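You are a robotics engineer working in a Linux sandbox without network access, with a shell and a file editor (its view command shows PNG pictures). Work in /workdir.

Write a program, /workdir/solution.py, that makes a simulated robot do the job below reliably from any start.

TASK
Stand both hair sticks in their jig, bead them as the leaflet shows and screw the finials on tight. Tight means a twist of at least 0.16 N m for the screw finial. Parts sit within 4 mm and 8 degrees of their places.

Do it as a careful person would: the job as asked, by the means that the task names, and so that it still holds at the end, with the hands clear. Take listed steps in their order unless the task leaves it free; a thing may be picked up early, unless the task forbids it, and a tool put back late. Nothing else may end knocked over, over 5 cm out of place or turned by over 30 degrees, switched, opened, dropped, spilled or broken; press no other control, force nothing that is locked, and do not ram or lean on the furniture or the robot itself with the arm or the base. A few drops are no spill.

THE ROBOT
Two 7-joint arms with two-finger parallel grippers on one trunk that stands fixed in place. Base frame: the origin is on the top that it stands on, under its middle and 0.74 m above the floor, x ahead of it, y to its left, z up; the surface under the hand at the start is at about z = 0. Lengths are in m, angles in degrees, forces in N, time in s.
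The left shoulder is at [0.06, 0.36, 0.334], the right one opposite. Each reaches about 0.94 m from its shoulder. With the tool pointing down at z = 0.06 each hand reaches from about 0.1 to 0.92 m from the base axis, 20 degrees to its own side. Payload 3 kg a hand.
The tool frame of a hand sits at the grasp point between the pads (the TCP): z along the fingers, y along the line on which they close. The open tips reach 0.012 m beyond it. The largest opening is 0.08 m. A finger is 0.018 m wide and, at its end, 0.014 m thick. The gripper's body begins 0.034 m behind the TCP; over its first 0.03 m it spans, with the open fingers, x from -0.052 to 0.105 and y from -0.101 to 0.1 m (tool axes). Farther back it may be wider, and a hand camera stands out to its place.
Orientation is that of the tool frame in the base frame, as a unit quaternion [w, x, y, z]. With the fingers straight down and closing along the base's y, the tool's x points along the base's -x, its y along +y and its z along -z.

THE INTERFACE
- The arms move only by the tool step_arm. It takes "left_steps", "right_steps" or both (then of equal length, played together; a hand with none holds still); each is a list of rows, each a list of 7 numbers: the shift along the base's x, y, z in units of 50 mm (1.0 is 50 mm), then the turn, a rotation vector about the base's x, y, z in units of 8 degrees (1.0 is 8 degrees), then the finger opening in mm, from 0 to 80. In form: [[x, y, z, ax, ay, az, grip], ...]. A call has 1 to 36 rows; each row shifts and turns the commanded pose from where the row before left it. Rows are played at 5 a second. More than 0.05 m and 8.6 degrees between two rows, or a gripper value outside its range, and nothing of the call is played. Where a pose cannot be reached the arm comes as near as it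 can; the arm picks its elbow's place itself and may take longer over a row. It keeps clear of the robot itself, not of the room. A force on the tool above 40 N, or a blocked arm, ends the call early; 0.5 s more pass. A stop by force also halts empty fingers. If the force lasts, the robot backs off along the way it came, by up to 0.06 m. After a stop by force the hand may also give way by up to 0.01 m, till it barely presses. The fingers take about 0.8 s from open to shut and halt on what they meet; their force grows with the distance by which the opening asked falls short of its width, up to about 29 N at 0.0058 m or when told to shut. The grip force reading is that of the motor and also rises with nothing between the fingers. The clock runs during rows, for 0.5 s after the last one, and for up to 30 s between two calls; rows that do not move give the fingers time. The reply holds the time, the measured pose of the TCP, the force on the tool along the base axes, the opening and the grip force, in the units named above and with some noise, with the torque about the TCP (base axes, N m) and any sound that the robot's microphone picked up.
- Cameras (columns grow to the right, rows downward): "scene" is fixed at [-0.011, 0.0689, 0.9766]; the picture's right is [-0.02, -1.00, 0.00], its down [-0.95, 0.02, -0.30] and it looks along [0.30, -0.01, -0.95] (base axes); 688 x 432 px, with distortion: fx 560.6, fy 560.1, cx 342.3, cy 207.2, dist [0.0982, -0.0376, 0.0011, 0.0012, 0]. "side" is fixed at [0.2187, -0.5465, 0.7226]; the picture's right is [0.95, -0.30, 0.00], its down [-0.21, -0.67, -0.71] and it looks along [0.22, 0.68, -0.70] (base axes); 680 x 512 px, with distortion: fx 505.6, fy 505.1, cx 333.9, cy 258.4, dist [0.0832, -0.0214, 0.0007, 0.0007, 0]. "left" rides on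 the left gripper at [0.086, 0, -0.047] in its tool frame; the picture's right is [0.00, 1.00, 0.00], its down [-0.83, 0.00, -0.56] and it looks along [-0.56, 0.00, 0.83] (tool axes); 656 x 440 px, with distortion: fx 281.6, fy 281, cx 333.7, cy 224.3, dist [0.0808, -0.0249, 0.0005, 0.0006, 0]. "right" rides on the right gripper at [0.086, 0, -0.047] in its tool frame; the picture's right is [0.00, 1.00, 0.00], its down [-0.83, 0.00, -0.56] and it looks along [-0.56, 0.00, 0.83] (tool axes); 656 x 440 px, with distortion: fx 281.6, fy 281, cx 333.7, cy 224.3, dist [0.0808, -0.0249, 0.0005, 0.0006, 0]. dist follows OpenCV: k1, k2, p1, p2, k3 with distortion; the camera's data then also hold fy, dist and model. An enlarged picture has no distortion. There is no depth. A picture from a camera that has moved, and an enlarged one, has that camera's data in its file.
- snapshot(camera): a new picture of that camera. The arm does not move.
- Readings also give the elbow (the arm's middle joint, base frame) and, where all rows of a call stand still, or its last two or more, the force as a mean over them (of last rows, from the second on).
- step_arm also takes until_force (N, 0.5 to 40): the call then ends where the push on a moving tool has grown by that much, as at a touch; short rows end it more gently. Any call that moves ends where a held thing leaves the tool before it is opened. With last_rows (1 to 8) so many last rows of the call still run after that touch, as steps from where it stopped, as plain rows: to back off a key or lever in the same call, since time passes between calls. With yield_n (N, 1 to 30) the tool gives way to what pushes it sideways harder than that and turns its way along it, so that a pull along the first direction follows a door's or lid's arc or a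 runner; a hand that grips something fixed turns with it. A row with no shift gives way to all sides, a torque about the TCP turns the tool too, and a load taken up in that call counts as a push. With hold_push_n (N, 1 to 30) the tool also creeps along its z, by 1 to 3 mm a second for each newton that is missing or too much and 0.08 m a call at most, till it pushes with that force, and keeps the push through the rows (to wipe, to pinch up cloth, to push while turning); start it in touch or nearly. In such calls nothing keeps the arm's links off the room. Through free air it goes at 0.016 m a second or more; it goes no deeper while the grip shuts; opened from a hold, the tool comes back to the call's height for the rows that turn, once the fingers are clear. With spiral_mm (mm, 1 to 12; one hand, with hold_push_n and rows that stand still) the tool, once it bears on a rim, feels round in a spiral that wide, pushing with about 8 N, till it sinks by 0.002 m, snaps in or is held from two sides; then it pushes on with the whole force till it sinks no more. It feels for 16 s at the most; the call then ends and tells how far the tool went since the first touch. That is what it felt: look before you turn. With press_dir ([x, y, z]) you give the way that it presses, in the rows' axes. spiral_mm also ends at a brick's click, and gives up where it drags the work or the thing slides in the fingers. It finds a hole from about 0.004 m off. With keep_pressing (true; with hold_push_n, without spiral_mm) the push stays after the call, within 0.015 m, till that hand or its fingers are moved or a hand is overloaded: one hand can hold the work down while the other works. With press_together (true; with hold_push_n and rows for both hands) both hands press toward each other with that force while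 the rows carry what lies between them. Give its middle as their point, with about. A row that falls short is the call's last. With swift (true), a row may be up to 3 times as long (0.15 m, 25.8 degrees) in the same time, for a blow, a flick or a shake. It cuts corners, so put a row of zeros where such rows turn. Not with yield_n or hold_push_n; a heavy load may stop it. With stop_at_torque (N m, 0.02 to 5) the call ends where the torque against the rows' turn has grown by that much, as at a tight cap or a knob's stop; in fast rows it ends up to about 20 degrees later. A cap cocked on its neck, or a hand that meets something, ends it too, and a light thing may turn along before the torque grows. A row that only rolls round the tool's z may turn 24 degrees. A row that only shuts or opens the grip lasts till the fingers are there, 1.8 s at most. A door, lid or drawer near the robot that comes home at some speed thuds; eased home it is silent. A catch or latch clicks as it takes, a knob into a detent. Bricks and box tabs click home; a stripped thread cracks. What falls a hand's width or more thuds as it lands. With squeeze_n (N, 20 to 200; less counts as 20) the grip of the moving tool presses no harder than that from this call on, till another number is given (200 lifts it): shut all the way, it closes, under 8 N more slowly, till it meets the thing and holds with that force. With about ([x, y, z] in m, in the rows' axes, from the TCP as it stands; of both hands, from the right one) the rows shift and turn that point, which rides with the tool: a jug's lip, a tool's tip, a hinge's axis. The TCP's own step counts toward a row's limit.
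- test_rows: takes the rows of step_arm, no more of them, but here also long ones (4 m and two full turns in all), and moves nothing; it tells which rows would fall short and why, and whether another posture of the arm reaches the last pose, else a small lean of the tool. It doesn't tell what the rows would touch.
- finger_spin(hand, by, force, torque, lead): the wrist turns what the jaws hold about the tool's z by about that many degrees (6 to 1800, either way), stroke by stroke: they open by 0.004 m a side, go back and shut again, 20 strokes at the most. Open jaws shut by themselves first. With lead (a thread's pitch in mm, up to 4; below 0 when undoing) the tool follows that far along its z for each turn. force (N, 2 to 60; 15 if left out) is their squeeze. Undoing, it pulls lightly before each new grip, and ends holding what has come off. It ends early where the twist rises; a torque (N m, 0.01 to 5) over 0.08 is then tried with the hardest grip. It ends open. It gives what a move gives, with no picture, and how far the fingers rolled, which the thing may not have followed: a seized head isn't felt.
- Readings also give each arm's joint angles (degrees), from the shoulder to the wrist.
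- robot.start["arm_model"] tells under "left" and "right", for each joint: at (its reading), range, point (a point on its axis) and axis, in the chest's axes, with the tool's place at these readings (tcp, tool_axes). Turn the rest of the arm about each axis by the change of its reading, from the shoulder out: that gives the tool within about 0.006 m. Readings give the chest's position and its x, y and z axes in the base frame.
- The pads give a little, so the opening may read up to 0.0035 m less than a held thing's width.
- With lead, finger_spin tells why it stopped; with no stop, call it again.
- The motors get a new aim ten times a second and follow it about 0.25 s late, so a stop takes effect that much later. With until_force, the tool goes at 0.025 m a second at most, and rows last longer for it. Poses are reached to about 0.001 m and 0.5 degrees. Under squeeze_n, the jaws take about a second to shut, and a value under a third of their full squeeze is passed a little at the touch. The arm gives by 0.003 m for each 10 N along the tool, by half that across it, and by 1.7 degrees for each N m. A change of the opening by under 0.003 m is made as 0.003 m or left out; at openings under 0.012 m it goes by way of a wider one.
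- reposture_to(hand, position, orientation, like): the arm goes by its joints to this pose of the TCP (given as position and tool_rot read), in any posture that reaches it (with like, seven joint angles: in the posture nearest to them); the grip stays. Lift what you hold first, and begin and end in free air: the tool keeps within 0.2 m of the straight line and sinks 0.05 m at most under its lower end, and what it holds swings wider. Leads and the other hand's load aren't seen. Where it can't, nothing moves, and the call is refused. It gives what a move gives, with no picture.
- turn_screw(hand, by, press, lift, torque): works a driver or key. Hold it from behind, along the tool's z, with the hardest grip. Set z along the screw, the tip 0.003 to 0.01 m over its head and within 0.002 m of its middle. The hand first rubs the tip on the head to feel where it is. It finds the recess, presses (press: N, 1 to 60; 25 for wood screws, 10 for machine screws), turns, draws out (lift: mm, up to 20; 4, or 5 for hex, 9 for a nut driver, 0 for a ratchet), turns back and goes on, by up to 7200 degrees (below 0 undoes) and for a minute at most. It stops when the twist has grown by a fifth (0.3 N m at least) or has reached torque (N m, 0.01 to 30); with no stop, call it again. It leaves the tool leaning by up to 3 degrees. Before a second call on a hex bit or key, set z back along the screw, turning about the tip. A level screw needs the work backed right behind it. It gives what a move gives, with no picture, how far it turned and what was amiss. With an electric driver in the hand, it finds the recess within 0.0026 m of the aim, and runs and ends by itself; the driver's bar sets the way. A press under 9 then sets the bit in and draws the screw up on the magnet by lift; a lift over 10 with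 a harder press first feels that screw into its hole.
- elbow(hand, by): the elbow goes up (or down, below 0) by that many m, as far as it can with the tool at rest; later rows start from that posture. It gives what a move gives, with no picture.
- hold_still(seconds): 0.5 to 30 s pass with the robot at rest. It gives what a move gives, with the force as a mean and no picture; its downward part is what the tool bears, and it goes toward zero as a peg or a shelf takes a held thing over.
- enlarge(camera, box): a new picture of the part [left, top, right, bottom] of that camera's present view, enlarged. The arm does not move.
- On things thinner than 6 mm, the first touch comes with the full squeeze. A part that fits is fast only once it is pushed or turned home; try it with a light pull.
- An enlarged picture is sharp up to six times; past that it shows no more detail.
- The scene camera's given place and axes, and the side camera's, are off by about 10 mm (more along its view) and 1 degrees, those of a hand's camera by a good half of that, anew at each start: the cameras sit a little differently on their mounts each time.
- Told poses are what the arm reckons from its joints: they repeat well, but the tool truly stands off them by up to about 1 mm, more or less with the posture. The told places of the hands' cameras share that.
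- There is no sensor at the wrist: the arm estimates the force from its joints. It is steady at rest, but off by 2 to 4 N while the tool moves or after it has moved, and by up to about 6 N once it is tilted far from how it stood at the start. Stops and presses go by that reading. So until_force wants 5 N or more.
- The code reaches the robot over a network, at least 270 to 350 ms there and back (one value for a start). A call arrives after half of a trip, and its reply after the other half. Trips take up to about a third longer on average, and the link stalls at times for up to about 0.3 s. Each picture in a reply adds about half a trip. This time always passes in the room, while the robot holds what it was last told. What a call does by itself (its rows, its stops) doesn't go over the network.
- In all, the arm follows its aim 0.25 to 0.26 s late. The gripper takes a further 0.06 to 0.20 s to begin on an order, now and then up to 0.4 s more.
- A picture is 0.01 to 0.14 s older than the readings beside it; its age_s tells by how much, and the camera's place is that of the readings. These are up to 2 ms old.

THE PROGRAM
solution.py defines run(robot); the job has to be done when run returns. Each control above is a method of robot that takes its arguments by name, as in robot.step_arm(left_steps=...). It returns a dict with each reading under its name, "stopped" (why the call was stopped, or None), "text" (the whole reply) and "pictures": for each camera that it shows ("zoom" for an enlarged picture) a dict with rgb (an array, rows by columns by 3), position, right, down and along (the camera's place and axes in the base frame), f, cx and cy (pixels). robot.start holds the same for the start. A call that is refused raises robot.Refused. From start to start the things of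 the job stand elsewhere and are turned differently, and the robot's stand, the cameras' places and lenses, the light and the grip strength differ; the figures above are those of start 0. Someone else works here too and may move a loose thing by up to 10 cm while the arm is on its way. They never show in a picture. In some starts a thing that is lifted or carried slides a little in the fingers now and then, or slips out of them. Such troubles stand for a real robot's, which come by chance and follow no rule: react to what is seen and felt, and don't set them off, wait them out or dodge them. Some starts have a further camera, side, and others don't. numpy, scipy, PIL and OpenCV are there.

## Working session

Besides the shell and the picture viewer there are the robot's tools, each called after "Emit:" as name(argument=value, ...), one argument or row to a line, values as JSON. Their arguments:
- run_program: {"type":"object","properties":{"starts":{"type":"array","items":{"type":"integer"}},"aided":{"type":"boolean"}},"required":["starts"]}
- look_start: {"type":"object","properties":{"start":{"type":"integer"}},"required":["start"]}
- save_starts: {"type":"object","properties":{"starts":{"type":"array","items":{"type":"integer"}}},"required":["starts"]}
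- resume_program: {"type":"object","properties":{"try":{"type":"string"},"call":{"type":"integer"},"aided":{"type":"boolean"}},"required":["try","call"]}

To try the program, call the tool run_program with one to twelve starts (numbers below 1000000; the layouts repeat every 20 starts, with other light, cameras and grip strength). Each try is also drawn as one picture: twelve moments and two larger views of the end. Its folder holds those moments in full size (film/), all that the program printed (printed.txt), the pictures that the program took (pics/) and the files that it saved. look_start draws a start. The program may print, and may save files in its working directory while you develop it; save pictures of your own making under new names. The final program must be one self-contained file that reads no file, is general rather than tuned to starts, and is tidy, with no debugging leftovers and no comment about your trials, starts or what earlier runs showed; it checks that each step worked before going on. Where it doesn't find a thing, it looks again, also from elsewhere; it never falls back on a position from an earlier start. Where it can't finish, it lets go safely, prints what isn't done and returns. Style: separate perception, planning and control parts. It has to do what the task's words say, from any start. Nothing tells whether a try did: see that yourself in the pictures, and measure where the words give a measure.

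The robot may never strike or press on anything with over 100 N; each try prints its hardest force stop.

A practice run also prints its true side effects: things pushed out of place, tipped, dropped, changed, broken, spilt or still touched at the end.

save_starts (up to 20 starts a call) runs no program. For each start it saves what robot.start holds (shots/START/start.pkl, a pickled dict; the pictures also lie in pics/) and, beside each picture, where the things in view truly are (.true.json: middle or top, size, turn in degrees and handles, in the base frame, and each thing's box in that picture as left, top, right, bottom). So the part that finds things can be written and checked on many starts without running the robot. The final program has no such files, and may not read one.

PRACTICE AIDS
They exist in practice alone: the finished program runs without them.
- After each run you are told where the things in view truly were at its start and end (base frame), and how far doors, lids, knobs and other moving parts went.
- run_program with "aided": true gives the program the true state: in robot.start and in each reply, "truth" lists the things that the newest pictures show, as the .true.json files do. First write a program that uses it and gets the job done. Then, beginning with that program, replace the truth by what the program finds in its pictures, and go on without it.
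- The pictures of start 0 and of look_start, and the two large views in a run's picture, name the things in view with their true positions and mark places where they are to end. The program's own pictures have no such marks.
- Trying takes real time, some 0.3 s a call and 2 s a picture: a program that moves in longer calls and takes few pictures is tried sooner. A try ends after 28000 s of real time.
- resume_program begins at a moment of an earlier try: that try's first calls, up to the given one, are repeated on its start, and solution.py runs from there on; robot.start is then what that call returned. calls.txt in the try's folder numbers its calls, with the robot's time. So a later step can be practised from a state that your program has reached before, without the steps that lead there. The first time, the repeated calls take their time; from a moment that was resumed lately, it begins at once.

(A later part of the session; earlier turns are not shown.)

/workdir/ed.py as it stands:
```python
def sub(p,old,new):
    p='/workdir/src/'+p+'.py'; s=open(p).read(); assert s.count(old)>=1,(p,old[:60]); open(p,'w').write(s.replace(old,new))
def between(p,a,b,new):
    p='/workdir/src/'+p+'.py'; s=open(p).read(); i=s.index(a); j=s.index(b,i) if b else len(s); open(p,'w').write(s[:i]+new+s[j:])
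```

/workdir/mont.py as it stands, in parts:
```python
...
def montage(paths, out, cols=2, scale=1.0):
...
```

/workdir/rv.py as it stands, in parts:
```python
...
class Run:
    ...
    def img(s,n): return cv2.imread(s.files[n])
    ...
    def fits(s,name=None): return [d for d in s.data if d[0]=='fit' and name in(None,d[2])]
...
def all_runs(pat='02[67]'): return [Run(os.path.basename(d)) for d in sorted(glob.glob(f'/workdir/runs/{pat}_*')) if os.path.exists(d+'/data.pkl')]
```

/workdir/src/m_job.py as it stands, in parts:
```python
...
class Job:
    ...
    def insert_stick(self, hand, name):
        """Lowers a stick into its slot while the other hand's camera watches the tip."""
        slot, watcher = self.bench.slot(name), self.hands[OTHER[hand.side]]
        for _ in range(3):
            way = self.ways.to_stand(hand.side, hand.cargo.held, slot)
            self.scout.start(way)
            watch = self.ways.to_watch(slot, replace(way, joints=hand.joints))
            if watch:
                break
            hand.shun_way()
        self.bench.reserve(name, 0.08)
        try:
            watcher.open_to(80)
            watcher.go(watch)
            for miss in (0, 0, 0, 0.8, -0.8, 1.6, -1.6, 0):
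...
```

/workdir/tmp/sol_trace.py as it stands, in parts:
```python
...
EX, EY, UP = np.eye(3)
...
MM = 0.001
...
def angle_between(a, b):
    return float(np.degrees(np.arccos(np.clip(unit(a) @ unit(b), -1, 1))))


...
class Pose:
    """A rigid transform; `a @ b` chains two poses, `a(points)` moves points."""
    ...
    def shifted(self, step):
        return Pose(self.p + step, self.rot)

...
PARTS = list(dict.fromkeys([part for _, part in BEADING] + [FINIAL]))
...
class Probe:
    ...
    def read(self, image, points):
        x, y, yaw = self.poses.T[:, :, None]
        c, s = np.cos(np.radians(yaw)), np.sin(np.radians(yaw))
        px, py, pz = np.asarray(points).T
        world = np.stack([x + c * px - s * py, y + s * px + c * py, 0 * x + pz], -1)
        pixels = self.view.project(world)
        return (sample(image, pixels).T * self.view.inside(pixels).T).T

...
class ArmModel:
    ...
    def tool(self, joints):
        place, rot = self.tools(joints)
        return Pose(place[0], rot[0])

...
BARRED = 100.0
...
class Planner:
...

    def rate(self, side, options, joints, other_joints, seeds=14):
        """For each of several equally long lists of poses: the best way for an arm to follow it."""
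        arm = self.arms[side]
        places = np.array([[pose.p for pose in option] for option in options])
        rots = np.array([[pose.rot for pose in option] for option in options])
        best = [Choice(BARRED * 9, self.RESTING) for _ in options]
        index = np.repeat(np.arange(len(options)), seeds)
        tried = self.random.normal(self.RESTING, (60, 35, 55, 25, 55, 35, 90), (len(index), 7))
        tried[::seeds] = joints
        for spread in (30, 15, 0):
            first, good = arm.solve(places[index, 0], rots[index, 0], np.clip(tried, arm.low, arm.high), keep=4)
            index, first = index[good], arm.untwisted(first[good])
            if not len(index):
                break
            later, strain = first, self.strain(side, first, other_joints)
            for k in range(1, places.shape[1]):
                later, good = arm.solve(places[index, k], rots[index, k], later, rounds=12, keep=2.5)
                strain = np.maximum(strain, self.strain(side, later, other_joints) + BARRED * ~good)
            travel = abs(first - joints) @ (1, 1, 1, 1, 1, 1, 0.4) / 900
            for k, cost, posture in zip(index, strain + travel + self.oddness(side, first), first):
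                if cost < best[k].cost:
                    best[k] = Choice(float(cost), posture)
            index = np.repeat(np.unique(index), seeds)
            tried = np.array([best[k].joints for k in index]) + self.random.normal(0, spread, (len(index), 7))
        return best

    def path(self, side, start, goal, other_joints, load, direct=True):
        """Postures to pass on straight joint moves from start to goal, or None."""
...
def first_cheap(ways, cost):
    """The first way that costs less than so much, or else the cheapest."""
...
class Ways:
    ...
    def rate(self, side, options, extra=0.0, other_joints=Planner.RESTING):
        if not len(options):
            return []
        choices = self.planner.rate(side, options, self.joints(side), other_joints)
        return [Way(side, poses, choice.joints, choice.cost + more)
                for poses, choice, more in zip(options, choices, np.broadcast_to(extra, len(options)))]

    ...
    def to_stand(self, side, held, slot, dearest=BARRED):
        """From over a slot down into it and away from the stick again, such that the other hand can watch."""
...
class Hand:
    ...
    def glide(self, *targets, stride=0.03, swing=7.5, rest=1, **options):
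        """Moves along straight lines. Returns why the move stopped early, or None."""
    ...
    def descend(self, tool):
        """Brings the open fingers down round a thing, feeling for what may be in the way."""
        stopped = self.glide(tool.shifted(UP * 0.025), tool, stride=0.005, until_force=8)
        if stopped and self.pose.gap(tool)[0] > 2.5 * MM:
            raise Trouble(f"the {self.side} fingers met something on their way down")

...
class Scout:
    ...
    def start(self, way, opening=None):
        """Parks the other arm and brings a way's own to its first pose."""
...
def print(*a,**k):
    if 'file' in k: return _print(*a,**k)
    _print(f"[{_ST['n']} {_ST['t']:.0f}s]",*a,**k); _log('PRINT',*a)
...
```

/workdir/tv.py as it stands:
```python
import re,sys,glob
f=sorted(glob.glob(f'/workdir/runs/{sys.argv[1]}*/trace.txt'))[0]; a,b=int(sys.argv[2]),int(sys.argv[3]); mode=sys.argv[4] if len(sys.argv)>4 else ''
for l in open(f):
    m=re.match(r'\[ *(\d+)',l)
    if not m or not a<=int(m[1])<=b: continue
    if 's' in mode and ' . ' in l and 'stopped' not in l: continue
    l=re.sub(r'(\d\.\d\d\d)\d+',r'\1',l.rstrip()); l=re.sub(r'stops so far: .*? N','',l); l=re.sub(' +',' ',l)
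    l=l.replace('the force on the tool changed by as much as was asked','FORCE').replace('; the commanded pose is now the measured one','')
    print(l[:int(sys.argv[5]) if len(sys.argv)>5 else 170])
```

```bash
cd /workdir; python3 - <<'E'
exec(open('ed.py').read())
sub('k_control','''        stopped = self.glide(tool.shifted(UP * 0.025), tool, stride=0.005, until_force=8)
''','''        stages = [tool.shifted(UP * height * MM) for height in (25, 6, 4, 2.5, 1.2, 0)]
        stopped = self.glide(*stages, stride=0.005, until_force=8)
''')
sub('i_planner','''    def rate(self, side, options, joints, other_joints, seeds=14):
        """For each of several equally long lists of poses: the best way for an arm to follow it."""
        arm = self.arms[side]
''','''    def rate(self, side, options, joints, other_joints):
        """For each of several equally long lists of poses: the best way for an arm to follow it."""
        arm, seeds = self.arms[side], max(14, 100 // len(options))
''')
sub('m_job','''        for _ in range(3):
            way = self.ways.to_stand(hand.side, hand.cargo.held, slot)
            self.scout.start(way)
''','''        for _ in range(3):
            way = first_cheap((self.ways.to_stand(hand.side, hand.cargo.held, slot) for _ in range(4)), BARRED)
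            self.scout.start(way)
''')
E
python3 tv.py 031_start141 225 252 s 200;  python3 tv.py 031_start152 262 285 s 200; python3 tv.py 031_start140 145 160 s 200; python3 tv.py 031_start143 525 640 s 200; cat src/gb_find.py | sed -n 1,140p
```

```text
[227 358.0] to_thread left way left cost 1.71 n 4 p (255.0 9.6 232.0) z [-0.18 0.16 -0.97] j [ 58. -10. 2. 144. 5. 60. -164.] 0.3s
[233 365.2] find_rod_tip red round bead [231, 233] sup 0.98 p (239.5 -10.1 194.2) z [0. 0. 1.] yaw 0.0 0.3s
[234 365.2] find_held_part yellow barrel bead [234] sup 0.60 p (-2.9 0.3 15.6) z [-0.434 -0.007 -0.901] yaw -180.0 0.2s
[240 376.3] find_seated_part yellow barrel bead [240] sup 0.00 p (242.0 -6.7 141.0) z [0. 0. 1.] yaw 0.0 0.1s
[240 376.3] PRINT Trouble at 'thread a yellow barrel bead on the right stick': the yellow barrel bead does not sit on the stick
[242 382.9] to_look way left cost 0.23 n 2 p (318.7 -59.9 261.3) z [-0.18 0.31 -0.93] j [ 57. 7. 1. 117. -1. 76. -181.] 0.8s
[248 393.2] find_seated_part yellow barrel bead [246, 248] sup 0.00 p (234.7 -14.8 141.1) z [-0. -0. 1.] yaw 0.0 0.1s
[248 393.2] to_look way left cost 0.21 n 2 p (216.5 -143.0 173.7) z [-0.03 0. -1. ] j [ 64. 10. 9. 131. 0. 39. -108.] 0.5s
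[251 397.7] search board [251] 0.946; (150.0 -183.0 0.0) yaw 67.0 0.2s
[267 501.3] find_rod_tip gold spacer bead [265, 267] sup 0.91 p (285.6 520.5 194.1) z [0. 0. 1.] yaw 0.0 0.4s
[268 501.3] find_held_part teal round bead [268] sup 0.94 p (-3.9 -0.0 2.5) z [ 0.982 -0. 0.19 ] yaw 0.0 0.3s
[274 512.2] find_seated_part teal round bead [274] sup 0.00 p (280.2 515.4 134.0) z [0. 0. 1.] yaw 0.0 0.0s
[274 512.2] PRINT Trouble at 'thread a teal round bead on the left stick': the teal round bead does not sit on the stick
[276 516.9] to_look way left cost 0.24 n 2 p (287.9 615.0 253.8) z [-0.18 -0.31 -0.93] j [ -45. -18. -4. 147. 3. 71. -171.] 0.4s
[282 526.8] find_seated_part teal round bead [280, 282] sup 0.85 p (285.0 520.7 134.1) z [-0. -0. 1.] yaw -0.0 0.1s
[282 526.8] ===== thread a white barrel bead on the right stick
[282 526.8] to_look way right cost 0.63 n 2 p (322.0 210.5 173.7) z [ 0. 0.03 -1. ] j [ 64. 24. 1. 111. 1. 44. -25.] 0.5s
[145 258.3] to_thread left way left cost 2.45 n 4 p (311.1 120.5 230.0) z [-0. 0. -1.] j [-20. -59. 66. 157. 56. 70. 92.] 0.3s
[153 268.0] find_rod_tip [151, 153] sup 0.94 p (285.4 119.9 195.6) z [0. 0. 1.] yaw 0.0 0.3s
[154 268.0] find_held_part gold spacer bead [154] sup 0.38 p (-0.5 0.0 9.0) z [-0.004 -0. -1. ] yaw -180.0 0.2s
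[154 268.0] PRINT Trouble at 'thread a gold spacer bead on the left stick': cannot make out the gold spacer bead and the rod's tip
[155 271.1] to_lay left way left cost 0.55 n 2 p (460.0 -240.4 105.0) z [ 0. -0. -1.] j [ 51. 46. 7. 84. -6. 50. -30.] 1.1s
[157 275.8] PRINT Trouble at clearing the hands: the left hand is empty
[158 278.5] to_look way right cost 0.20 n 2 p (298.9 53.1 260.0) z [ 0.05 0.09 -0.99] j [ 59. -9. 1. 142. 0. 41. -0.] 0.6s
[527 1066.8] find_part_again gold finial [527] sup 0.97 p (262.7 276.0 16.3) z [-0.25 -0.7 -0.669] yaw 49.2 0.2s
[528 1070.2] . r step grasp_part/descend (261.0 270.2 15.7) g29.8 F [-0.5, 0.3, -1.4] Mz 0.17 gf 0.0 stopped in row 9 (right hand): FORCE; the commanded pose now lies on the row's line, as far along a
[530 1073.4] to_screw right way right cost 3.82 n 6 p (214.8 90.5 223.5) z [-0.25 -0.96 0.12] j [ 63. 64. 16. 57. -8. 158. -172.] 2.8s
[530 1073.4] REFUSED reposture_to it found no way there; nothing moved [46.854, 34.954, 22.270, 91.299, 36.748, 42.607, 37.271] [0.311, 0.345, 0.250]
[530 1073.4] REFUSED reposture_to it found no way there; nothing moved [50.098, 18.783, 19.817, 114.069, 46.888, 26.929, 58.716] [0.284, 0.278, 0.259]
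[538 1094.1] find_rod_tip gold spacer bead [536, 538] sup 0.14 p (234.0 74.8 196.3) z [0. 0. 1.] yaw 0.0 0.6s
[539 1094.1] find_held_part gold finial [539] sup 0.82 p (5.6 -0.0 2.9) z [-0.993 -0. 0.121] yaw 63.0 0.4s
[539 1094.1] PRINT Trouble at 'start a finial on the left stick': cannot make out the gold finial and the rod's tip
[540 1098.0] to_lay right way right cost 1.99 n 2 p (340.0 70.4 105.0) z [-0.56 -0.11 -0.82] j [ 43. 29. 7. 113. 19. 67. 28.] 0.5s
[549 1118.6] to_look way left cost 0.21 n 2 p (318.2 115.3 308.3) z [-0.36 0. -0.93] j [ 37. -22. 0. 143. 13. 76. -148.] 0.9s
[555 1128.2] find_seated_part gold finial [553, 555] sup 0.00 p (229.5 77.0 194.6) z [ 0. -0. 1.] yaw 3.1 1.4s
[555 1128.2] to_look way left cost 0.12 n 2 p (343.5 -129.0 173.7) z [-0.03 0. -1. ] j [ 55. 16. 4. 123. 1. 42. -121.] 0.7s
[558 1133.6] search board [558] 0.952; (273.0 -169.0 0.0) yaw -104.0 0.4s
[561 1136.8] board []
[561 1136.8] to_look way left cost 0.12 n 2 p (438.3 54.8 215.9) z [-0.01 0.01 -1. ] j [ 40. -0. -1. 138. 0. 43. -171.] 0.8s
[565 1143.5] find_stray_part gold finial [565] sup 0.93 p (333.0 68.5 17.0) z [ 0.73 0.147 -0.667] yaw 171.2 2.1s
[565 1143.5] to_look way right cost 0.69 n 2 p (356.9 119.8 139.9) z [ 0.11 -0. -0.99] j [ 59. 18. 0. 127. -10. 32. -113.] 0.8s
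[573 1162.5] find_stray_part gold finial [571, 573] sup 0.94 p (334.2 69.4 17.2) z [ 0.732 0.146 -0.665] yaw 170.3 4.3s
[573 1162.5] to_take_part gold finial way right cost 5.75 n 2 p (339.4 70.5 48.9) z [-0.56 -0.11 -0.82] j [ 49. 36. 2. 112. 23. 63. 23.]; (333.6 69.3 16.3) yaw 170.3 11.5s
[577 1185.3] find_part_again gold finial [577] sup 0.98 p (333.9 68.9 16.3) z [ 0.732 0.146 -0.665] yaw 170.3 0.1s
[580 1191.8] to_screw right way right cost 3.79 n 6 p (213.9 90.3 223.9) z [-0.25 -0.96 0.12] j [ 46. 74. 48. 56. -12. 161. -145.] 1.8s
[586 1203.1] find_rod_tip gold spacer bead [584, 586] sup 0.18 p (229.8 64.9 193.6) z [0. 0. 1.] yaw 0.0 0.7s
[587 1203.1] find_held_part gold finial [587] sup 0.84 p (6.1 -0.0 2.3) z [-0.993 -0. 0.117] yaw 66.1 0.3s
[587 1203.1] PRINT Trouble at 'start a finial on the left stick': cannot make out the gold finial and the rod's tip
[588 1207.1] to_lay right way right cost 0.62 n 2 p (340.0 30.4 105.0) z [-0.56 -0.11 -0.82] j [ 43. 25. 5. 119. 20. 66. 23.] 0.9s
[597 1227.6] to_look way left cost 0.21 n 2 p (318.2 115.3 308.3) z [-0.36 0. -0.93] j [ 35. -22. 2. 143. 13. 76. -149.] 0.8s
[603 1237.3] find_seated_part gold finial [601, 603] sup 0.00 p (228.0 76.3 193.0) z [-0. 0. 1.] yaw 7.6 1.2s
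[603 1237.3] to_look way left cost 0.12 n 2 p (344.5 -129.0 173.7) z [-0.03 0. -1. ] j [ 55. 16. 5. 123. 0. 42. -121.] 0.6s
[606 1242.5] search board [606] 0.953; (273.0 -169.0 0.0) yaw 76.0 0.3s
[609 1245.5] board []
[609 1245.5] to_look way left cost 0.11 n 2 p (438.6 16.0 215.9) z [-0.01 0.01 -1. ] j [ 42. 3. 0. 133. 0. 45. -168.] 0.7s
[613 1251.4] find_stray_part gold finial [613] sup 0.96 p (323.7 27.2 10.6) z [0.98 0.197 0.004] yaw 100.5 2.0s
[613 1251.4] to_look way left cost 0.49 n 2 p (349.0 79.1 138.2) z [ 0.11 -0. -0.99] j [ 39. -3. 6. 158. -12. 20. -125.] 0.7s
[618 1260.6] find_stray_part gold finial [616, 618] sup 0.94 p (323.5 27.0 10.9) z [ 0.98 0.198 -0.001] yaw 101.6 4.0s
[618 1260.6] to_take_part gold finial way right cost 3.52 n 2 p (330.4 28.5 48.7) z [-0.56 -0.11 -0.82] j [ 42. 31. 7. 120. 19. 59. 23.]; (322.6 26.9 9.2) yaw 101.6 24.2s
[624 1299.8] find_part_again gold finial [624] sup 0.93 p (325.0 27.7 9.2) z [ 0.98 0.198 -0.001] yaw 101.6 0.2s
[625 1303.2] . r step grasp_part/descend (332.3 28.4 15.2) g29.6 F [-0.2, -0.6, 0.5] Mz -0.04 gf 0.2 stopped in row 9 (right hand): FORCE; the commanded pose now lies on the row's line, as far along a
[627 1307.4] to_screw right way right cost 2.54 n 5 p (211.8 83.0 227.4) z [-0.22 -0.79 -0.58] j [ 66. 29. 7. 96. -4. 110. -180.] 1.9s
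[628 1312.0] . r repo start_finial/set_on_rod (344.1 49.5 200.2) g0.0 F [0.4, 1.5, 1.5] Mz -0.02 gf 32.0 j [50, 12, 3, 121, 5, 67, -43] heard: thud stopped (right hand): the held thing left the tool
[628 1312.0] PRINT Trouble at 'start a finial on the left stick': the right hand is empty
[630 1315.6] to_look way left cost 0.21 n 2 p (318.2 115.3 308.3) z [-0.36 0. -0.93] j [ 37. -22. 0. 143. 13. 76. -148.] 0.5s
[636 1324.9] find_seated_part gold finial [634, 636] sup 0.00 p (227.5 76.6 192.7) z [-0. -0. 1.] yaw 9.5 1.3s
[636 1324.9] to_look way left cost 0.12 n 2 p (344.5 -129.0 173.7) z [-0.03 0. -1. ] j [ 59. 16. 0. 123. 2. 42. -122.] 0.6s
[639 1330.0] search board [639] 0.951; (273.0 -169.0 0.0) yaw -104.0 0.3s


# ======================================================================================
# Perception: finding the kit's things in close pictures
# ======================================================================================

FIXED = 0.01
GLARE = np.log(250)

# How a stick may lie: the height of its middle and the play in that (mm), its slope, and what speaks against it.
STICK_LIES = (24.7, 0, 0, 0.0), (5.5, 0, 1.5, 0.0), (20, 20, 12, 0.06)


def find(views, shape, guess, spans, blur, spread, pivot=ORIGIN, **options):
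    """Scans the surroundings of a guess for a shape, then fits it."""
    sightings = [(view, shape) for view in views]
    return fit_outline(sightings, scan(sightings, guess, grid(*spans), blur, pivot), spread, pivot, **options)


def find_jig(views, guess):
    rough = scan([(views[0], JIG_SHAPE)], guess, grid((0, 27, 1.5), (1, 27, 1.5), (5, 4, 1)), 0.8)
    return fit_outline([(view, JIG_SHAPE) for view in views], rough, (5, 5, 3, FIXED, FIXED, 3))


def stick_ends(stick):
    return stick(np.array([ORIGIN, UP * STICK_LENGTH]))


def laid_stick(flat, height=15 * MM):
    """The stick's pose from the flat pose that the search gives for it."""
    return flat @ Pose((-STICK_LENGTH / 2, 0, height), np.array([EY, UP, EX]).T)


def stick_candidates(view, near):
    """Flat poses at which a view seems to show a lying stick, one for each line."""
    flats = []
    for _, flat in search(view, "stick", near, 0.22):
        if not any(np.all(abs(other.inverse()(flat.p)[:2]) < (0.1, 0.008)) for other in flats):
            flats.append(flat)
    return flats


def find_lying_stick(views, flat):
    """A stick on the rails, on the table or, if it plainly is, anyhow propped; on its blade's face or on its edge."""
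    best, most = None, -1.0
    for end, (height, play, slope, doubt) in itertools.product((0, 180), STICK_LIES):
        moves = grid((0, 10, 2), (1, play, 4), (2, 12, 3), (3, slope, 4), (4, 2, 1))
        guess = laid_stick(flat @ Pose.flat(0, 0, end), height * MM)
        rough = scan([(view, STICK_SHAPE) for view in views], guess, moves, 1.3, STICK_MIDDLE)
        for roll, shape in ((0, STICK_SHAPE), (90, EDGEWISE_SHAPE)):
            spread = 4, play / 4 + 1, 4, slope / 2 + 0.1, 4, FIXED
            fit = fit_outline([(view, shape) for view in views], rough, spread, STICK_MIDDLE, reaches=(8, 6, 4, 3, 2))
            if fit.support - doubt - roll / 2000 > most:
                best, most = Fit(fit.pose @ Pose.flat(0, 0, roll), fit.support), fit.support - doubt - roll / 2000
    return best


def find_hanging_stick(wide, close, guess, pivot):
    """A stick in the other hand's fingers, which hold it at the pivot. It counts as rolled only if it plainly is."""
    spans = (3, 14, 0.7), (4, 14, 0.7), (2, 10, 2.5)
    rough = find(wide, BLADE_SHAPE, guess, spans, 1.5, (4, 4, 4, 2, 2, FIXED), pivot).pose
    fit = partial(fit_outline, [(view, BLADE_SHAPE) for view in wide + close], reaches=(6, 4, 3, 2))
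    steady = fit(rough, (2, 2, 2, 1, 1, FIXED))
    rolls = (-28, -14, 14, 28, 90)
    rolled = max((fit(steady.pose @ Pose.flat(0, 0, roll), (2, 2, 2, 1, 1, FIXED)) for roll in rolls),
                 key=lambda fit: fit.support)
    return rolled if rolled.support > steady.support + 0.12 else steady


def find_slot(wide, close, jig, slot):
    """The mouth of one slot, by the whole jig and then by its own rim."""
    whole = find(wide, JIG_SHAPE, jig, ((0, 3, 1), (1, 3, 1), (2, 2, 1)), 0.6, (2, 2, 2, FIXED, FIXED, 0.5))
    sightings = [(view, SLOT_SHAPE) for view in close]
    rim = fit_outline(sightings, whole.pose @ slot, (0.3, 0.3, 0.1, FIXED, FIXED, FIXED), reaches=(4, 3, 2))
    return Fit(rim.pose, whole.support)


def find_rod_tip(views, guess, bare, bead=None):
    """The tip of a standing stick, of whose rod the given length is bare. Its top bead tells where to look, too."""
    shape = rod_shape(min(bare - 1.5 * MM, 25 * MM))
    spans = (0, 5, 0.4), (1, 5, 0.4), (2, 1.5, 0.5)
    fits = [find(views, shape, guess, spans, 0.25, (2, 2, 1, 1, 1, FIXED), reaches=(6, 4, 3, 2))]
    if bead:
        rise = UP * (bare + bead.height)
        guess = find_part(views, bead, guess.shifted(-rise), (5, 5, 1.5)).pose.shifted(rise)
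        spans = (0, 0.8, 0.4), (1, 0.8, 0.4)
        fits.append(find(views, shape, guess, spans, 0.25, (0.4, 0.4, 0.2, 1, 1, FIXED), reaches=(4, 3, 2)))
    fit = max(fits, key=lambda fit: fit.support)
    return Fit(Pose(fit.pose.p), fit.support)


def colour_miss(views, part, pose):
    """How far the colour within a part's outline is from that part's own. Glare is left out."""
    middle, seen = pose(part.middle), [np.zeros((0, 3))]
    for view in views:
        rim = pose(outline_in(view, PART_SHAPES[part.kind], pose)[0])
        radii = np.linalg.norm(view.project(rim) - view.project(middle), axis=1) / view.scale(middle)
        rim = rim[radii > 0.35 * part.width]
        if len(rim):
            seen += [sample(view.logs, view.project(middle + share * (rim - middle))) for share in (0.6, 0.8)]
    seen = np.concatenate(seen)
    if not len(seen):
        return np.inf
    seen = seen[seen[:, 1] <= max(GLARE, np.quantile(seen[:, 1], 0.25))]
    return float(part.unlike(np.median(seen[:, ::2] - seen[:, 1:2], 0)))


def find_part(views, part, guess, shifts, tilts=(0, 0), blur=0.3):
    """A part near its guessed pose; `shifts` (mm) and `tilts` (degrees) tell how near, by its axes.

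    The support is zero where the colour is another.
    """
    spans = [(axis, half, 1.4 * blur) for axis, half in enumerate(shifts) if half > 1]
    spans += [(3 + axis, half, 4) for axis, half in enumerate(tilts) if half > 4]
    spread = [*np.clip(shifts, 0.1, 2), *np.clip(tilts, FIXED, 5), FIXED]
    fit = find(views, PART_SHAPES[part.kind], guess, spans, blur, spread, part.middle)
    if part is FINIAL:
        fit = find(views, PART_SHAPES[part.kind], fit.pose, [(5, 15, 2)], blur / 2, spread[:5] + [3], part.middle)
    return fit if colour_miss(views, part, fit.pose) < 0.85 else Fit(fit.pose, 0.0)


def identify(views, foot):
    """The part that stands upright about here and its fit, or None."""
    likely = [part for part in PARTS if colour_miss(views, part, foot) < 1.5]
    fits = [(part, find_part(views, part, foot, (3.5, 3.5, 0.3), blur=0.4)) for part in likely]
    fits = [(part, fit) for part, fit in fits if fit.support > 0.66]
    return max(fits, key=lambda pair: pair[1].support - 0.2 * colour_miss(views, pair[0], pair[1].pose), default=None)


def find_held_part(view, part, expected):
    """A part between the fingers, in the tool's frame. It is taken as not turned unless it plainly is."""
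    view = view.from_tool()
    bore = unit(expected.z * (1, 0, 1))
    guess = Pose(expected(part.middle) * (1, 0, 1), np.array([np.cross(EY, bore), EY, bore]).T) @ Pose(-part.middle)
    steady = find_part([view], part, guess, (2.5, 1.0, 2.5))
    loose = find_part([view], part, guess, (7, 1.0, 7), (3, 32), blur=0.5)
    turned_far = angle_between(loose.pose.z, steady.pose.z) > 3 and loose.support > steady.support + 0.04
    return loose if turned_far or loose.support > steady.support + 0.15 else steady
```

```bash
cd /workdir; python3 tv.py 031_start141 228 300 s 160 | head -40; python3 - <<E
exec(open('rv.py').read())
a,b,c,d=Run('031_start141'),Run('031_start152'),Run('031_start140'),Run('031_start143')
montage([a.img(234),a.img(240),b.img(274),c.img(154),d.img(536),d.img(538)],'tmp/m.png',3,0.66)
E
```

```text
[233 365.2] find_rod_tip red round bead [231, 233] sup 0.98 p (239.5 -10.1 194.2) z [0. 0. 1.] yaw 0.0 0.3s
[234 365.2] find_held_part yellow barrel bead [234] sup 0.60 p (-2.9 0.3 15.6) z [-0.434 -0.007 -0.901] yaw -180.0 0.2s
[240 376.3] find_seated_part yellow barrel bead [240] sup 0.00 p (242.0 -6.7 141.0) z [0. 0. 1.] yaw 0.0 0.1s
[240 376.3] PRINT Trouble at 'thread a yellow barrel bead on the right stick': the yellow barrel bead does not sit on the stick
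[242 382.9] to_look way left cost 0.23 n 2 p (318.7 -59.9 261.3) z [-0.18 0.31 -0.93] j [ 57. 7. 1. 117. -1. 76. -181.] 0.8s
[248 393.2] find_seated_part yellow barrel bead [246, 248] sup 0.00 p (234.7 -14.8 141.1) z [-0. -0. 1.] yaw 0.0 0.1s
[248 393.2] to_look way left cost 0.21 n 2 p (216.5 -143.0 173.7) z [-0.03 0. -1. ] j [ 64. 10. 9. 131. 0. 39. -108.] 0.5s
[251 397.7] search board [251] 0.946; (150.0 -183.0 0.0) yaw 67.0 0.2s
[254 400.8] board ['gold finial', 'gold spacer bead', 'teal round bead', 'red round bead', 'white barrel bead', 'gold finial', 'purple round bead', 'white barre
[254 400.8] to_look way left cost 0.13 n 2 p (336.5 29.8 215.9) z [-0.01 0. -1. ] j [ 52. -9. -3. 148. 0. 42. -130.] 0.1s
[258 405.5] find_stray_part yellow barrel bead [258] sup 0.50 p (75.5 -164.2 21.5) z [-0.21 0.966 0.153] yaw 162.8 0.7s
[259 405.5] find_stray_part yellow barrel bead [259] sup 0.48 p (59.2 -175.9 7.9) z [-0.508 0.861 0.023] yaw -154.4 0.8s
[260 405.5] find_stray_part yellow barrel bead [260] sup 0.44 p (198.5 -260.0 28.2) z [-0.632 0.769 0.09 ] yaw -158.9 0.8s
[261 405.5] find_stray_part yellow barrel bead [261] sup 0.97 p (397.0 -163.1 7.0) z [-0.365 0.928 0.078] yaw -174.4 0.7s
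[261 405.5] to_look way left cost 0.09 n 2 p (412.6 -105.7 136.5) z [ 0.11 -0. -0.99] j [ 54. 21. -0. 123. -9. 33. -119.] 0.9s
[266 417.2] find_stray_part yellow barrel bead [264, 266] sup 0.95 p (397.3 -163.2 6.7) z [-0.366 0.928 0.075] yaw -174.9 1.5s
[266 417.2] to_take_part yellow barrel bead way left cost 1.11 n 2 p (394.5 -155.8 47.5) z [ 0. 0. -1.] j [ 46. 37. 11. 111. -13. 32. -183.]; (397.4 -163.2 6.9)
[269 423.6] find_part_again yellow barrel bead [269] sup 0.96 p (396.5 -165.1 6.9) z [-0.366 0.928 0.075] yaw -174.9 0.2s
[272 430.3] to_thread left way left cost 0.24 n 4 p (250.9 12.5 229.2) z [-0.97 0.24 -0.08] j [ 36. 30. 8. 111. 32. 118. -157.] 0.3s
[278 437.9] find_rod_tip red round bead [276, 278] sup 0.67 p (236.8 -9.2 193.1) z [0. 0. 1.] yaw 0.0 0.3s
[279 437.9] find_held_part yellow barrel bead [279] sup 0.84 p (6.4 -0.1 5.1) z [-0.997 0. -0.076] yaw 180.0 0.2s
[285 448.3] find_seated_part yellow barrel bead [285] sup 0.99 p (236.9 -8.7 139.1) z [0. 0. 1.] yaw -0.0 0.1s
[285 448.3] ===== thread a teal round bead on the left stick
[285 448.3] to_take_part teal round bead way left cost 4.14 n 2 p (59.7 -200.3 66.7) z [ 0.08 -0.23 -0.97] j [ 46. 36. 40. 126. -69. 25. 71.]; (59.7 -200.3 20.2
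[292 468.5] find_part_again teal round bead [292] sup 0.82 p (57.7 -199.6 20.2) z [-0. -0. 1.] yaw -0.0 0.0s
[295 475.4] to_thread left way left cost 2.22 n 4 p (253.8 90.9 231.6) z [-0.18 0.15 -0.97] j [ 43. -22. 10. 155. 8. 60. -173.] 0.3s
```

View /workdir/tmp/m.png

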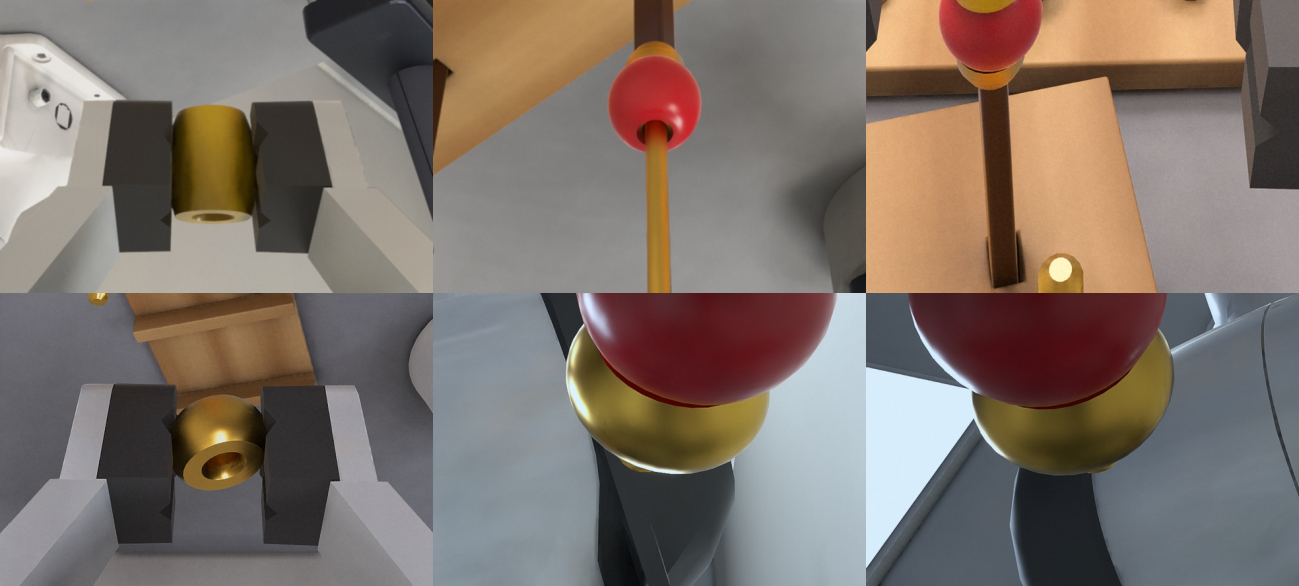

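```bash
cd /workdir; python3 - <<E
exec(open('rv.py').read())
rows=[]
for r in all_runs('0[23][79_1]')+all_runs('026')+all_runs('028'):
    for f in r.fits('find_held_part'):
        part=[p for p in PARTS if str(p)==f[4][0]][0]
        g=Pose(*f[5][0]); p=Pose(*f[6])
        rows.append((f[7],os.path.basename(r.dir),f[1],str(part),np.round(g(part.middle)*1000,1),np.round(p(part.middle)*1000,1),round(angle_between(g.z,p.z))))
print(len(rows))
rows.sort(key=lambda x:x[0])
for x in rows[:22]: print('%.2f'%x[0],*x[1:])
print('moved')
for x in rows[22:]:
    if x[6]>8 or np.linalg.norm((x[4]-x[5])[::2])>2.5: print('%.2f'%x[0],*x[1:])
E
sed -n 140,215p src/gb_find.py; awk -F'[][]' '{split($2,a," "); if (a[1]>=222 && a[1]<=240) print}' runs/031_start141/trace.txt | cut -c1-170
```

```text
698
0.00 027_start83 523 gold finial [-0.1 -0.2  3.3] [2.3 0.2 4.8] 0
0.00 026_start66 210 teal round bead [-2.1 -0.5  4.1] [-1.8  0.   4.3] 0
0.00 026_start66 259 teal round bead [-4.  -0.6  7.1] [-2.9  0.   6.5] 0
0.00 026_start66 308 teal round bead [-3.6 -0.1  7.2] [-2.9 -0.   6.5] 0
0.00 026_start72 528 red round bead [-4.2  0.   7.4] [-2.9 -0.   6.2] 1
0.38 031_start140 154 gold spacer bead [-0.1 -0.2  6.1] [-0.5  0.   5. ] 0
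0.41 027_start88 610 gold finial [-3.6 -0.   5.1] [-12.2  -0.1   9.4] 27
0.45 026_start66 534 gold finial [-0.2 -0.1  1.8] [-1.   0.1  3.7] 0
0.57 027_start88 555 gold finial [-4.1  0.3  6.1] [-4.7  0.   5.9] 27
0.59 028_start106 418 gold finial [-1.1 -0.1  4.2] [-1.2 -0.1  4.3] 0
0.60 031_start146 236 white barrel bead [1.  0.2 4.2] [ 1.4 -0.2  3.8] 0
0.60 031_start141 234 yellow barrel bead [0.7 0.3 3.9] [-6.4  0.2  8.4] 12
0.63 026_start72 203 teal round bead [0.7 0.2 3.9] [3.2 0.1 1.5] 0
0.64 028_start95 332 gold finial [ 0.3 -0.1  2.7] [-0.1  0.3  5.4] 4
0.64 028_start106 427 gold finial [-1.2 -0.1  4.3] [-0.4  0.1  3.7] 0
0.64 027_start99 316 gold finial [-0.7  0.2  2.8] [ 0.5 -0.   2.6] 0
0.64 031_start146 282 purple round bead [ 1.2 -0.5  4.1] [ 1.4 -0.1  3.6] 0
0.65 028_start106 409 gold finial [-1.1 -0.1  4.2] [-1.1 -0.1  4.2] 0
0.66 026_start73 545 gold finial [-0.2 -0.   2.7] [0.1 0.2 2.4] 0
0.66 028_start104 379 red round bead [2.  0.3 4. ] [3.4 0.1 2.1] 0
0.66 028_start106 391 gold finial [-1.1 -0.1  4.2] [-1.  -0.   4.1] 0
0.66 028_start106 400 gold finial [-1.  -0.   4.1] [-1.1 -0.1  4.2] 0
moved
0.66 026_start61 215 teal round bead [1.1 0.6 4.3] [ 2.7 -0.   2.2] 0
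0.68 027_start88 500 gold finial [-4.   0.   5.5] [-3.9  0.   5.4] 21
0.77 031_start143 275 red round bead [-2.   0.3  4.2] [-1.5 -0.1  1.5] 0
0.78 027_start95 489 purple round bead [ 0.  -0.8  4.2] [ 2.  -0.1  2.1] 13
0.78 031_start141 189 gold spacer bead [-0.1 -0.   6.5] [-3.2 -0.   4.6] 0
0.79 027_start99 229 white barrel bead [-1.  -0.7  4.1] [1.4 0.1 5. ] 0
0.80 028_start110 275 red round bead [-0.1  0.2  4.2] [1.4 0.  1.8] 9
0.82 029_start122 126 red round bead [ 0.4 -0.1  4.1] [2.6 0.  2.2] 0
0.84 026_start64 268 red round bead [ 1.2 -0.3  3.4] [ 3.3 -0.   1.6] 0
0.88 026_start64 186 teal round bead [-0.  -0.5  4.2] [ 1.9 -0.1  2.3] 0
0.91 027_start80 252 purple round bead [-0.  -0.1  4.1] [ 1.6 -0.   2.1] 0
0.91 031_start150 229 teal round bead [-0.6 -0.3  4.4] [1.7 0.  2.1] 0
0.91 027_start92 175 gold spacer bead [ 2.3 -0.1  5.9] [0.5 0.1 7.8] 0
0.91 028_start104 192 teal round bead [0.6 0.  4.1] [2.9 0.  1.7] 0
0.91 031_start150 168 red round bead [ 0.  -0.4  4.4] [2.  0.  2.1] 0
0.92 027_start99 189 teal round bead [ 0.4 -0.5  4.3] [2.8 0.  3.3] 0
0.92 027_start80 273 red round bead [ 0.  -0.2  3.6] [1.9 0.  1.7] 0
0.92 027_start91 323 gold finial [-0.2 -0.   3. ] [ 0.  -0.1  5.9] 7
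0.93 028_start80 253 purple round bead [-0.7  0.1  4.4] [1.1 0.  2.6] 0
0.93 028_start104 132 red round bead [-0.4 -0.2  4.4] [ 1.5 -0.   2.6] 0
0.94 031_start152 268 teal round bead [ 0.2 -0.3  3.9] [ 3.5 -0.   3.9] 0
0.95 028_start104 172 yellow barrel bead [-0.3 -0.1  4.6] [0.9 0.  2.4] 0

def stray_candidates(view, part, spots):
    """Those of the spots at which a view shows a small thing of a part's colour, the likeliest first."""
    spots = spots[view.inside(view.project(spots), 6)]
    ahead = unit(spots - view.pose.p)
    right = unit(np.cross(ahead, view.pose.y))
    angles = np.radians(range(0, 360, 30))[:, None, None]
    spokes = np.cos(angles) * right + np.sin(angles) * np.cross(ahead, right)
    inner, outer = (sample(view.logs, view.project(spots + radius * MM * spokes)) for radius in (5.5, 12))
    own = np.clip(1.3 - 0.6 * part.unlike(inner[..., ::2] - inner[..., 1:2]), 0, 1)
    step = np.linalg.norm(inner - outer, axis=-1)
    if part.colour == "white":
        step = step * (inner[..., 2] > outer[..., 2])
    scores = (own * step / (step + 0.25)).mean(0)
    found = []
    while len(found) < 30 and len(spots) and scores.max() > 0.33:
        found.append(spots[np.argmax(scores)])
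        scores[np.linalg.norm(spots - found[-1], axis=1) < 0.014] = 0
    return [spot for spot in found if not view.hides(spot[None])[0]]


def find_stray_part(views, part, middle):
    """A part that lies anyhow, with its middle near a point."""
    shape, size = PART_SHAPES[part.kind], MM * views[0].scale(middle)

    def settled(views, guess, shift, tilt, *reaches):
        spread = shift, shift, shift, tilt, tilt, tilt if part is FINIAL else FIXED
        pixels = np.maximum(np.array(reaches) * size, 2)
        return fit_outline([(view, shape) for view in views], guess, spread, part.middle, pixels)

    def judged(guess):
        pose = settled(views, guess, 2, 8, 1, 0.7, 0.5).pose
        support = np.mean([settled([view], pose, 0.2, 1, 0.7, 0.4, 0.2).support for view in views])
        return Fit(pose, float(support) * (min(colour_miss([view], part, pose) for view in views) < 0.9))

    def worth(fit):
        return (fit.support - 0.4) * sum(len(outline_in(view, shape, fit.pose)[0]) for view in views) ** 0.5

    tilts = (90, 132) if part is FINIAL else (79, 101) if part.kind == "round bead" else (90,)
    yaws = range(0, 360 if part is FINIAL else 180, 15)
    lies = [*itertools.product((0, 180), (0, 15)), *itertools.product(tilts, yaws)]
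    guesses = [Pose(middle, turn(UP, yaw) @ turn(EY, tilt) @ turn(UP, 15)) @ Pose(-part.middle) for tilt, yaw in lies]
    moves = grid((0, 5, 1), (1, 5, 1), (2, 5, 1))
    guesses = [scan([(view, shape) for view in views], guess, moves, 0.6, part.middle) for guess in guesses]
    fits = sorted((settled(views, guess, 2, 8, 1.5, 0.8) for guess in guesses[4:]), key=worth)
    return max((judged(pose) for pose in guesses[:4] + [fit.pose for fit in fits[-5:]]), key=worth)


def grounded(pose, shape, height, eye):
    """A shape's pose moved along the line of sight till it rests at a height, if it nearly does."""
    gap = pose(shape.hull)[:, 2].min() - height
    sight = unit(pose.p - eye)
    return pose.shifted(-gap * sight / sight[2]) if abs(gap) < 4 * MM else pose


def find_standing_stick(views, guess):
    return find(views, STOOD_SHAPE, guess, ((0, 4, 1), (1, 4, 1), (2, 8, 1)), 0.7, (2, 2, 2, 1, 1, 5), UP * COLLAR_TOP)


def find_stick_again(view, guess):
    spans = (0, 3, 0.7), (1, 3, 0.7), (2, 3, 1)
    return find([view], STICK_SHAPE, guess, spans, 0.6, (1, 1, 1, 0.3, 0.3, FIXED), STICK_MIDDLE)


def find_part_again(view, part, guess):
    """A part that has at most been shifted a little on what it rests on."""
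    fit = find_part([view], part, guess, (4, 4, 0.3) if abs(guess.z[2]) > 0.97 else (3, 3, 3))
    middle = guess(part.middle)
    return Fit(guess.shifted(view.at_height(view.project(fit.pose(part.middle)), middle[2]) - middle), fit.support)


def find_seated_part(views, part, seat):
    """A part on a standing stick; a finial may still be some turns above its seat."""
    if part is FINIAL:
        return find_part(views, part, seat.shifted(2.5 * MM * UP), (7, 7, 3.5) if len(views) > 1 else (5, 5, 3.5))
    return max((find_part([view], part, seat, (5, 5, 0.5)) for view in views), key=lambda fit: fit.support)
[222  350.2]  . l repo take_part/grasp_part (147.4 -237.8 66.6) g29.6 F [-0.3, -0.5, 0.6] Mz 0.08 gf 0.0 j [63, 34, 17, 116, 9, 30, -91] head pan, tilt: [16.1, 66.7]
[223  351.2]  . l step take_part/grasp_part (147.6 -237.7 66.9) g29.6 F [-0.3, -0.5, 0.4] Mz 0.08 gf 0.0 head pan, tilt: [16.1, 66.7]
[224  351.2] find_part_again yellow barrel bead [224] sup 0.99 p (147.2 -238.1 19.8) z [0. 0. 1.] yaw 0.0 0.1s
[225  354.3]  . l step grasp_part/descend (147.3 -237.7 31.8) g29.6 F [0.3, -0.8, 0.4] Mz -0.03 gf 0.0 head pan, tilt: [16.1, 66.7]
[226  356.0]  . l step take/set_grip (147.4 -237.7 31.8) g13.7 F [0.4, -0.7, 0.5] Mz -0.02 gf 34.2 head pan, tilt: [16.1, 66.7]
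[227  358.0]  . l step take_part/grasp_part (146.8 -238.0 103.9) g13.7 F [0.2, -0.8, -0.4] Mz -0.31 gf 33.9 head pan, tilt: [16.1, 66.7]
[227  358.0] to_thread left  way left cost 1.71 n 4 p (255.0 9.6 232.0) z [-0.18  0.16 -0.97] j [  58.  -10.    2.  144.    5.   60. -164.] 0.3s
[228  360.5]  . l repo thread_bead/set_on_rod (246.9 -101.0 256.9) g13.7 F [-0.3, -1.1, -0.4] Mz -0.1 gf 34.2 j [54, -4, 13, 135, 10, 47, -141] head pan, tilt: [16.1, 66.
[229  362.1]  . l repo thread_bead/set_on_rod (255.2 9.6 232.0) g13.3 F [-0.8, -0.4, 0.4] Mz -0.26 gf 34.2 j [56, -10, 3, 143, 6, 60, -165] head pan, tilt: [16.1, 66.7]
[230  363.2]  . l step thread_bead/set_on_rod (255.0 9.5 232.0) g13.3 F [-0.9, -0.5, 0.5] Mz -0.2 gf 34.5 head pan, tilt: [16.1, 66.7]
[232  365.2]  . l step aim_part/look_twice (222.6 -29.2 231.8) g13.3 F [0.6, -0.1, -0.2] Mz -0.18 gf 33.7 head pan, tilt: [16.1, 66.7]
[233  365.2] find_rod_tip red round bead [231, 233] sup 0.98 p (239.5 -10.1 194.2) z [0. 0. 1.] yaw 0.0 0.3s
[234  365.2] find_held_part yellow barrel bead [234] sup 0.60 p (-2.9 0.3 15.6) z [-0.434 -0.007 -0.901] yaw -180.0 0.2s
[235  368.6]  . l step thread_bead/set_on_rod (246.6 -16.1 210.2) g13.3 F [-0.9, -0.7, -0.2] Mz -0.15 gf 34.3 head pan, tilt: [16.1, 66.7]
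[236  370.6]  . l step thread_bead/set_on_rod (246.8 -16.1 200.1) g13.3 F [-0.4, -1.0, 0.3] Mz -0.07 gf 34.0 head pan, tilt: [16.1, 66.7]
[237  372.8]  . l step run/thread_bead (246.6 -16.1 173.0) g13.3 F [0.0, -1.3, 0.2] Mz -0.32 gf 34.2 head pan, tilt: [16.1, 66.7]
[238  374.4]  . l step release/set_grip (246.6 -16.1 172.9) g30.4 F [0.1, -1.2, 0.3] Mz -0.32 gf 0.1 head pan, tilt: [16.1, 66.7] heard: thud, thud
[239  376.3]  . l step thread_bead/leave_on_rod (246.4 -16.0 237.1) g30.4 F [-0.1, -1.6, -0.3] Mz -0.25 gf 0.1 head pan, tilt: [16.1, 66.7]
[240  376.3] find_seated_part yellow barrel bead [240] sup 0.00 p (242.0 -6.7 141.0) z [0. 0. 1.] yaw 0.0 0.1s
[240  376.3] PRINT Trouble at 'thread a yellow barrel bead on the right stick': the yellow barrel bead does not sit on the stick
```

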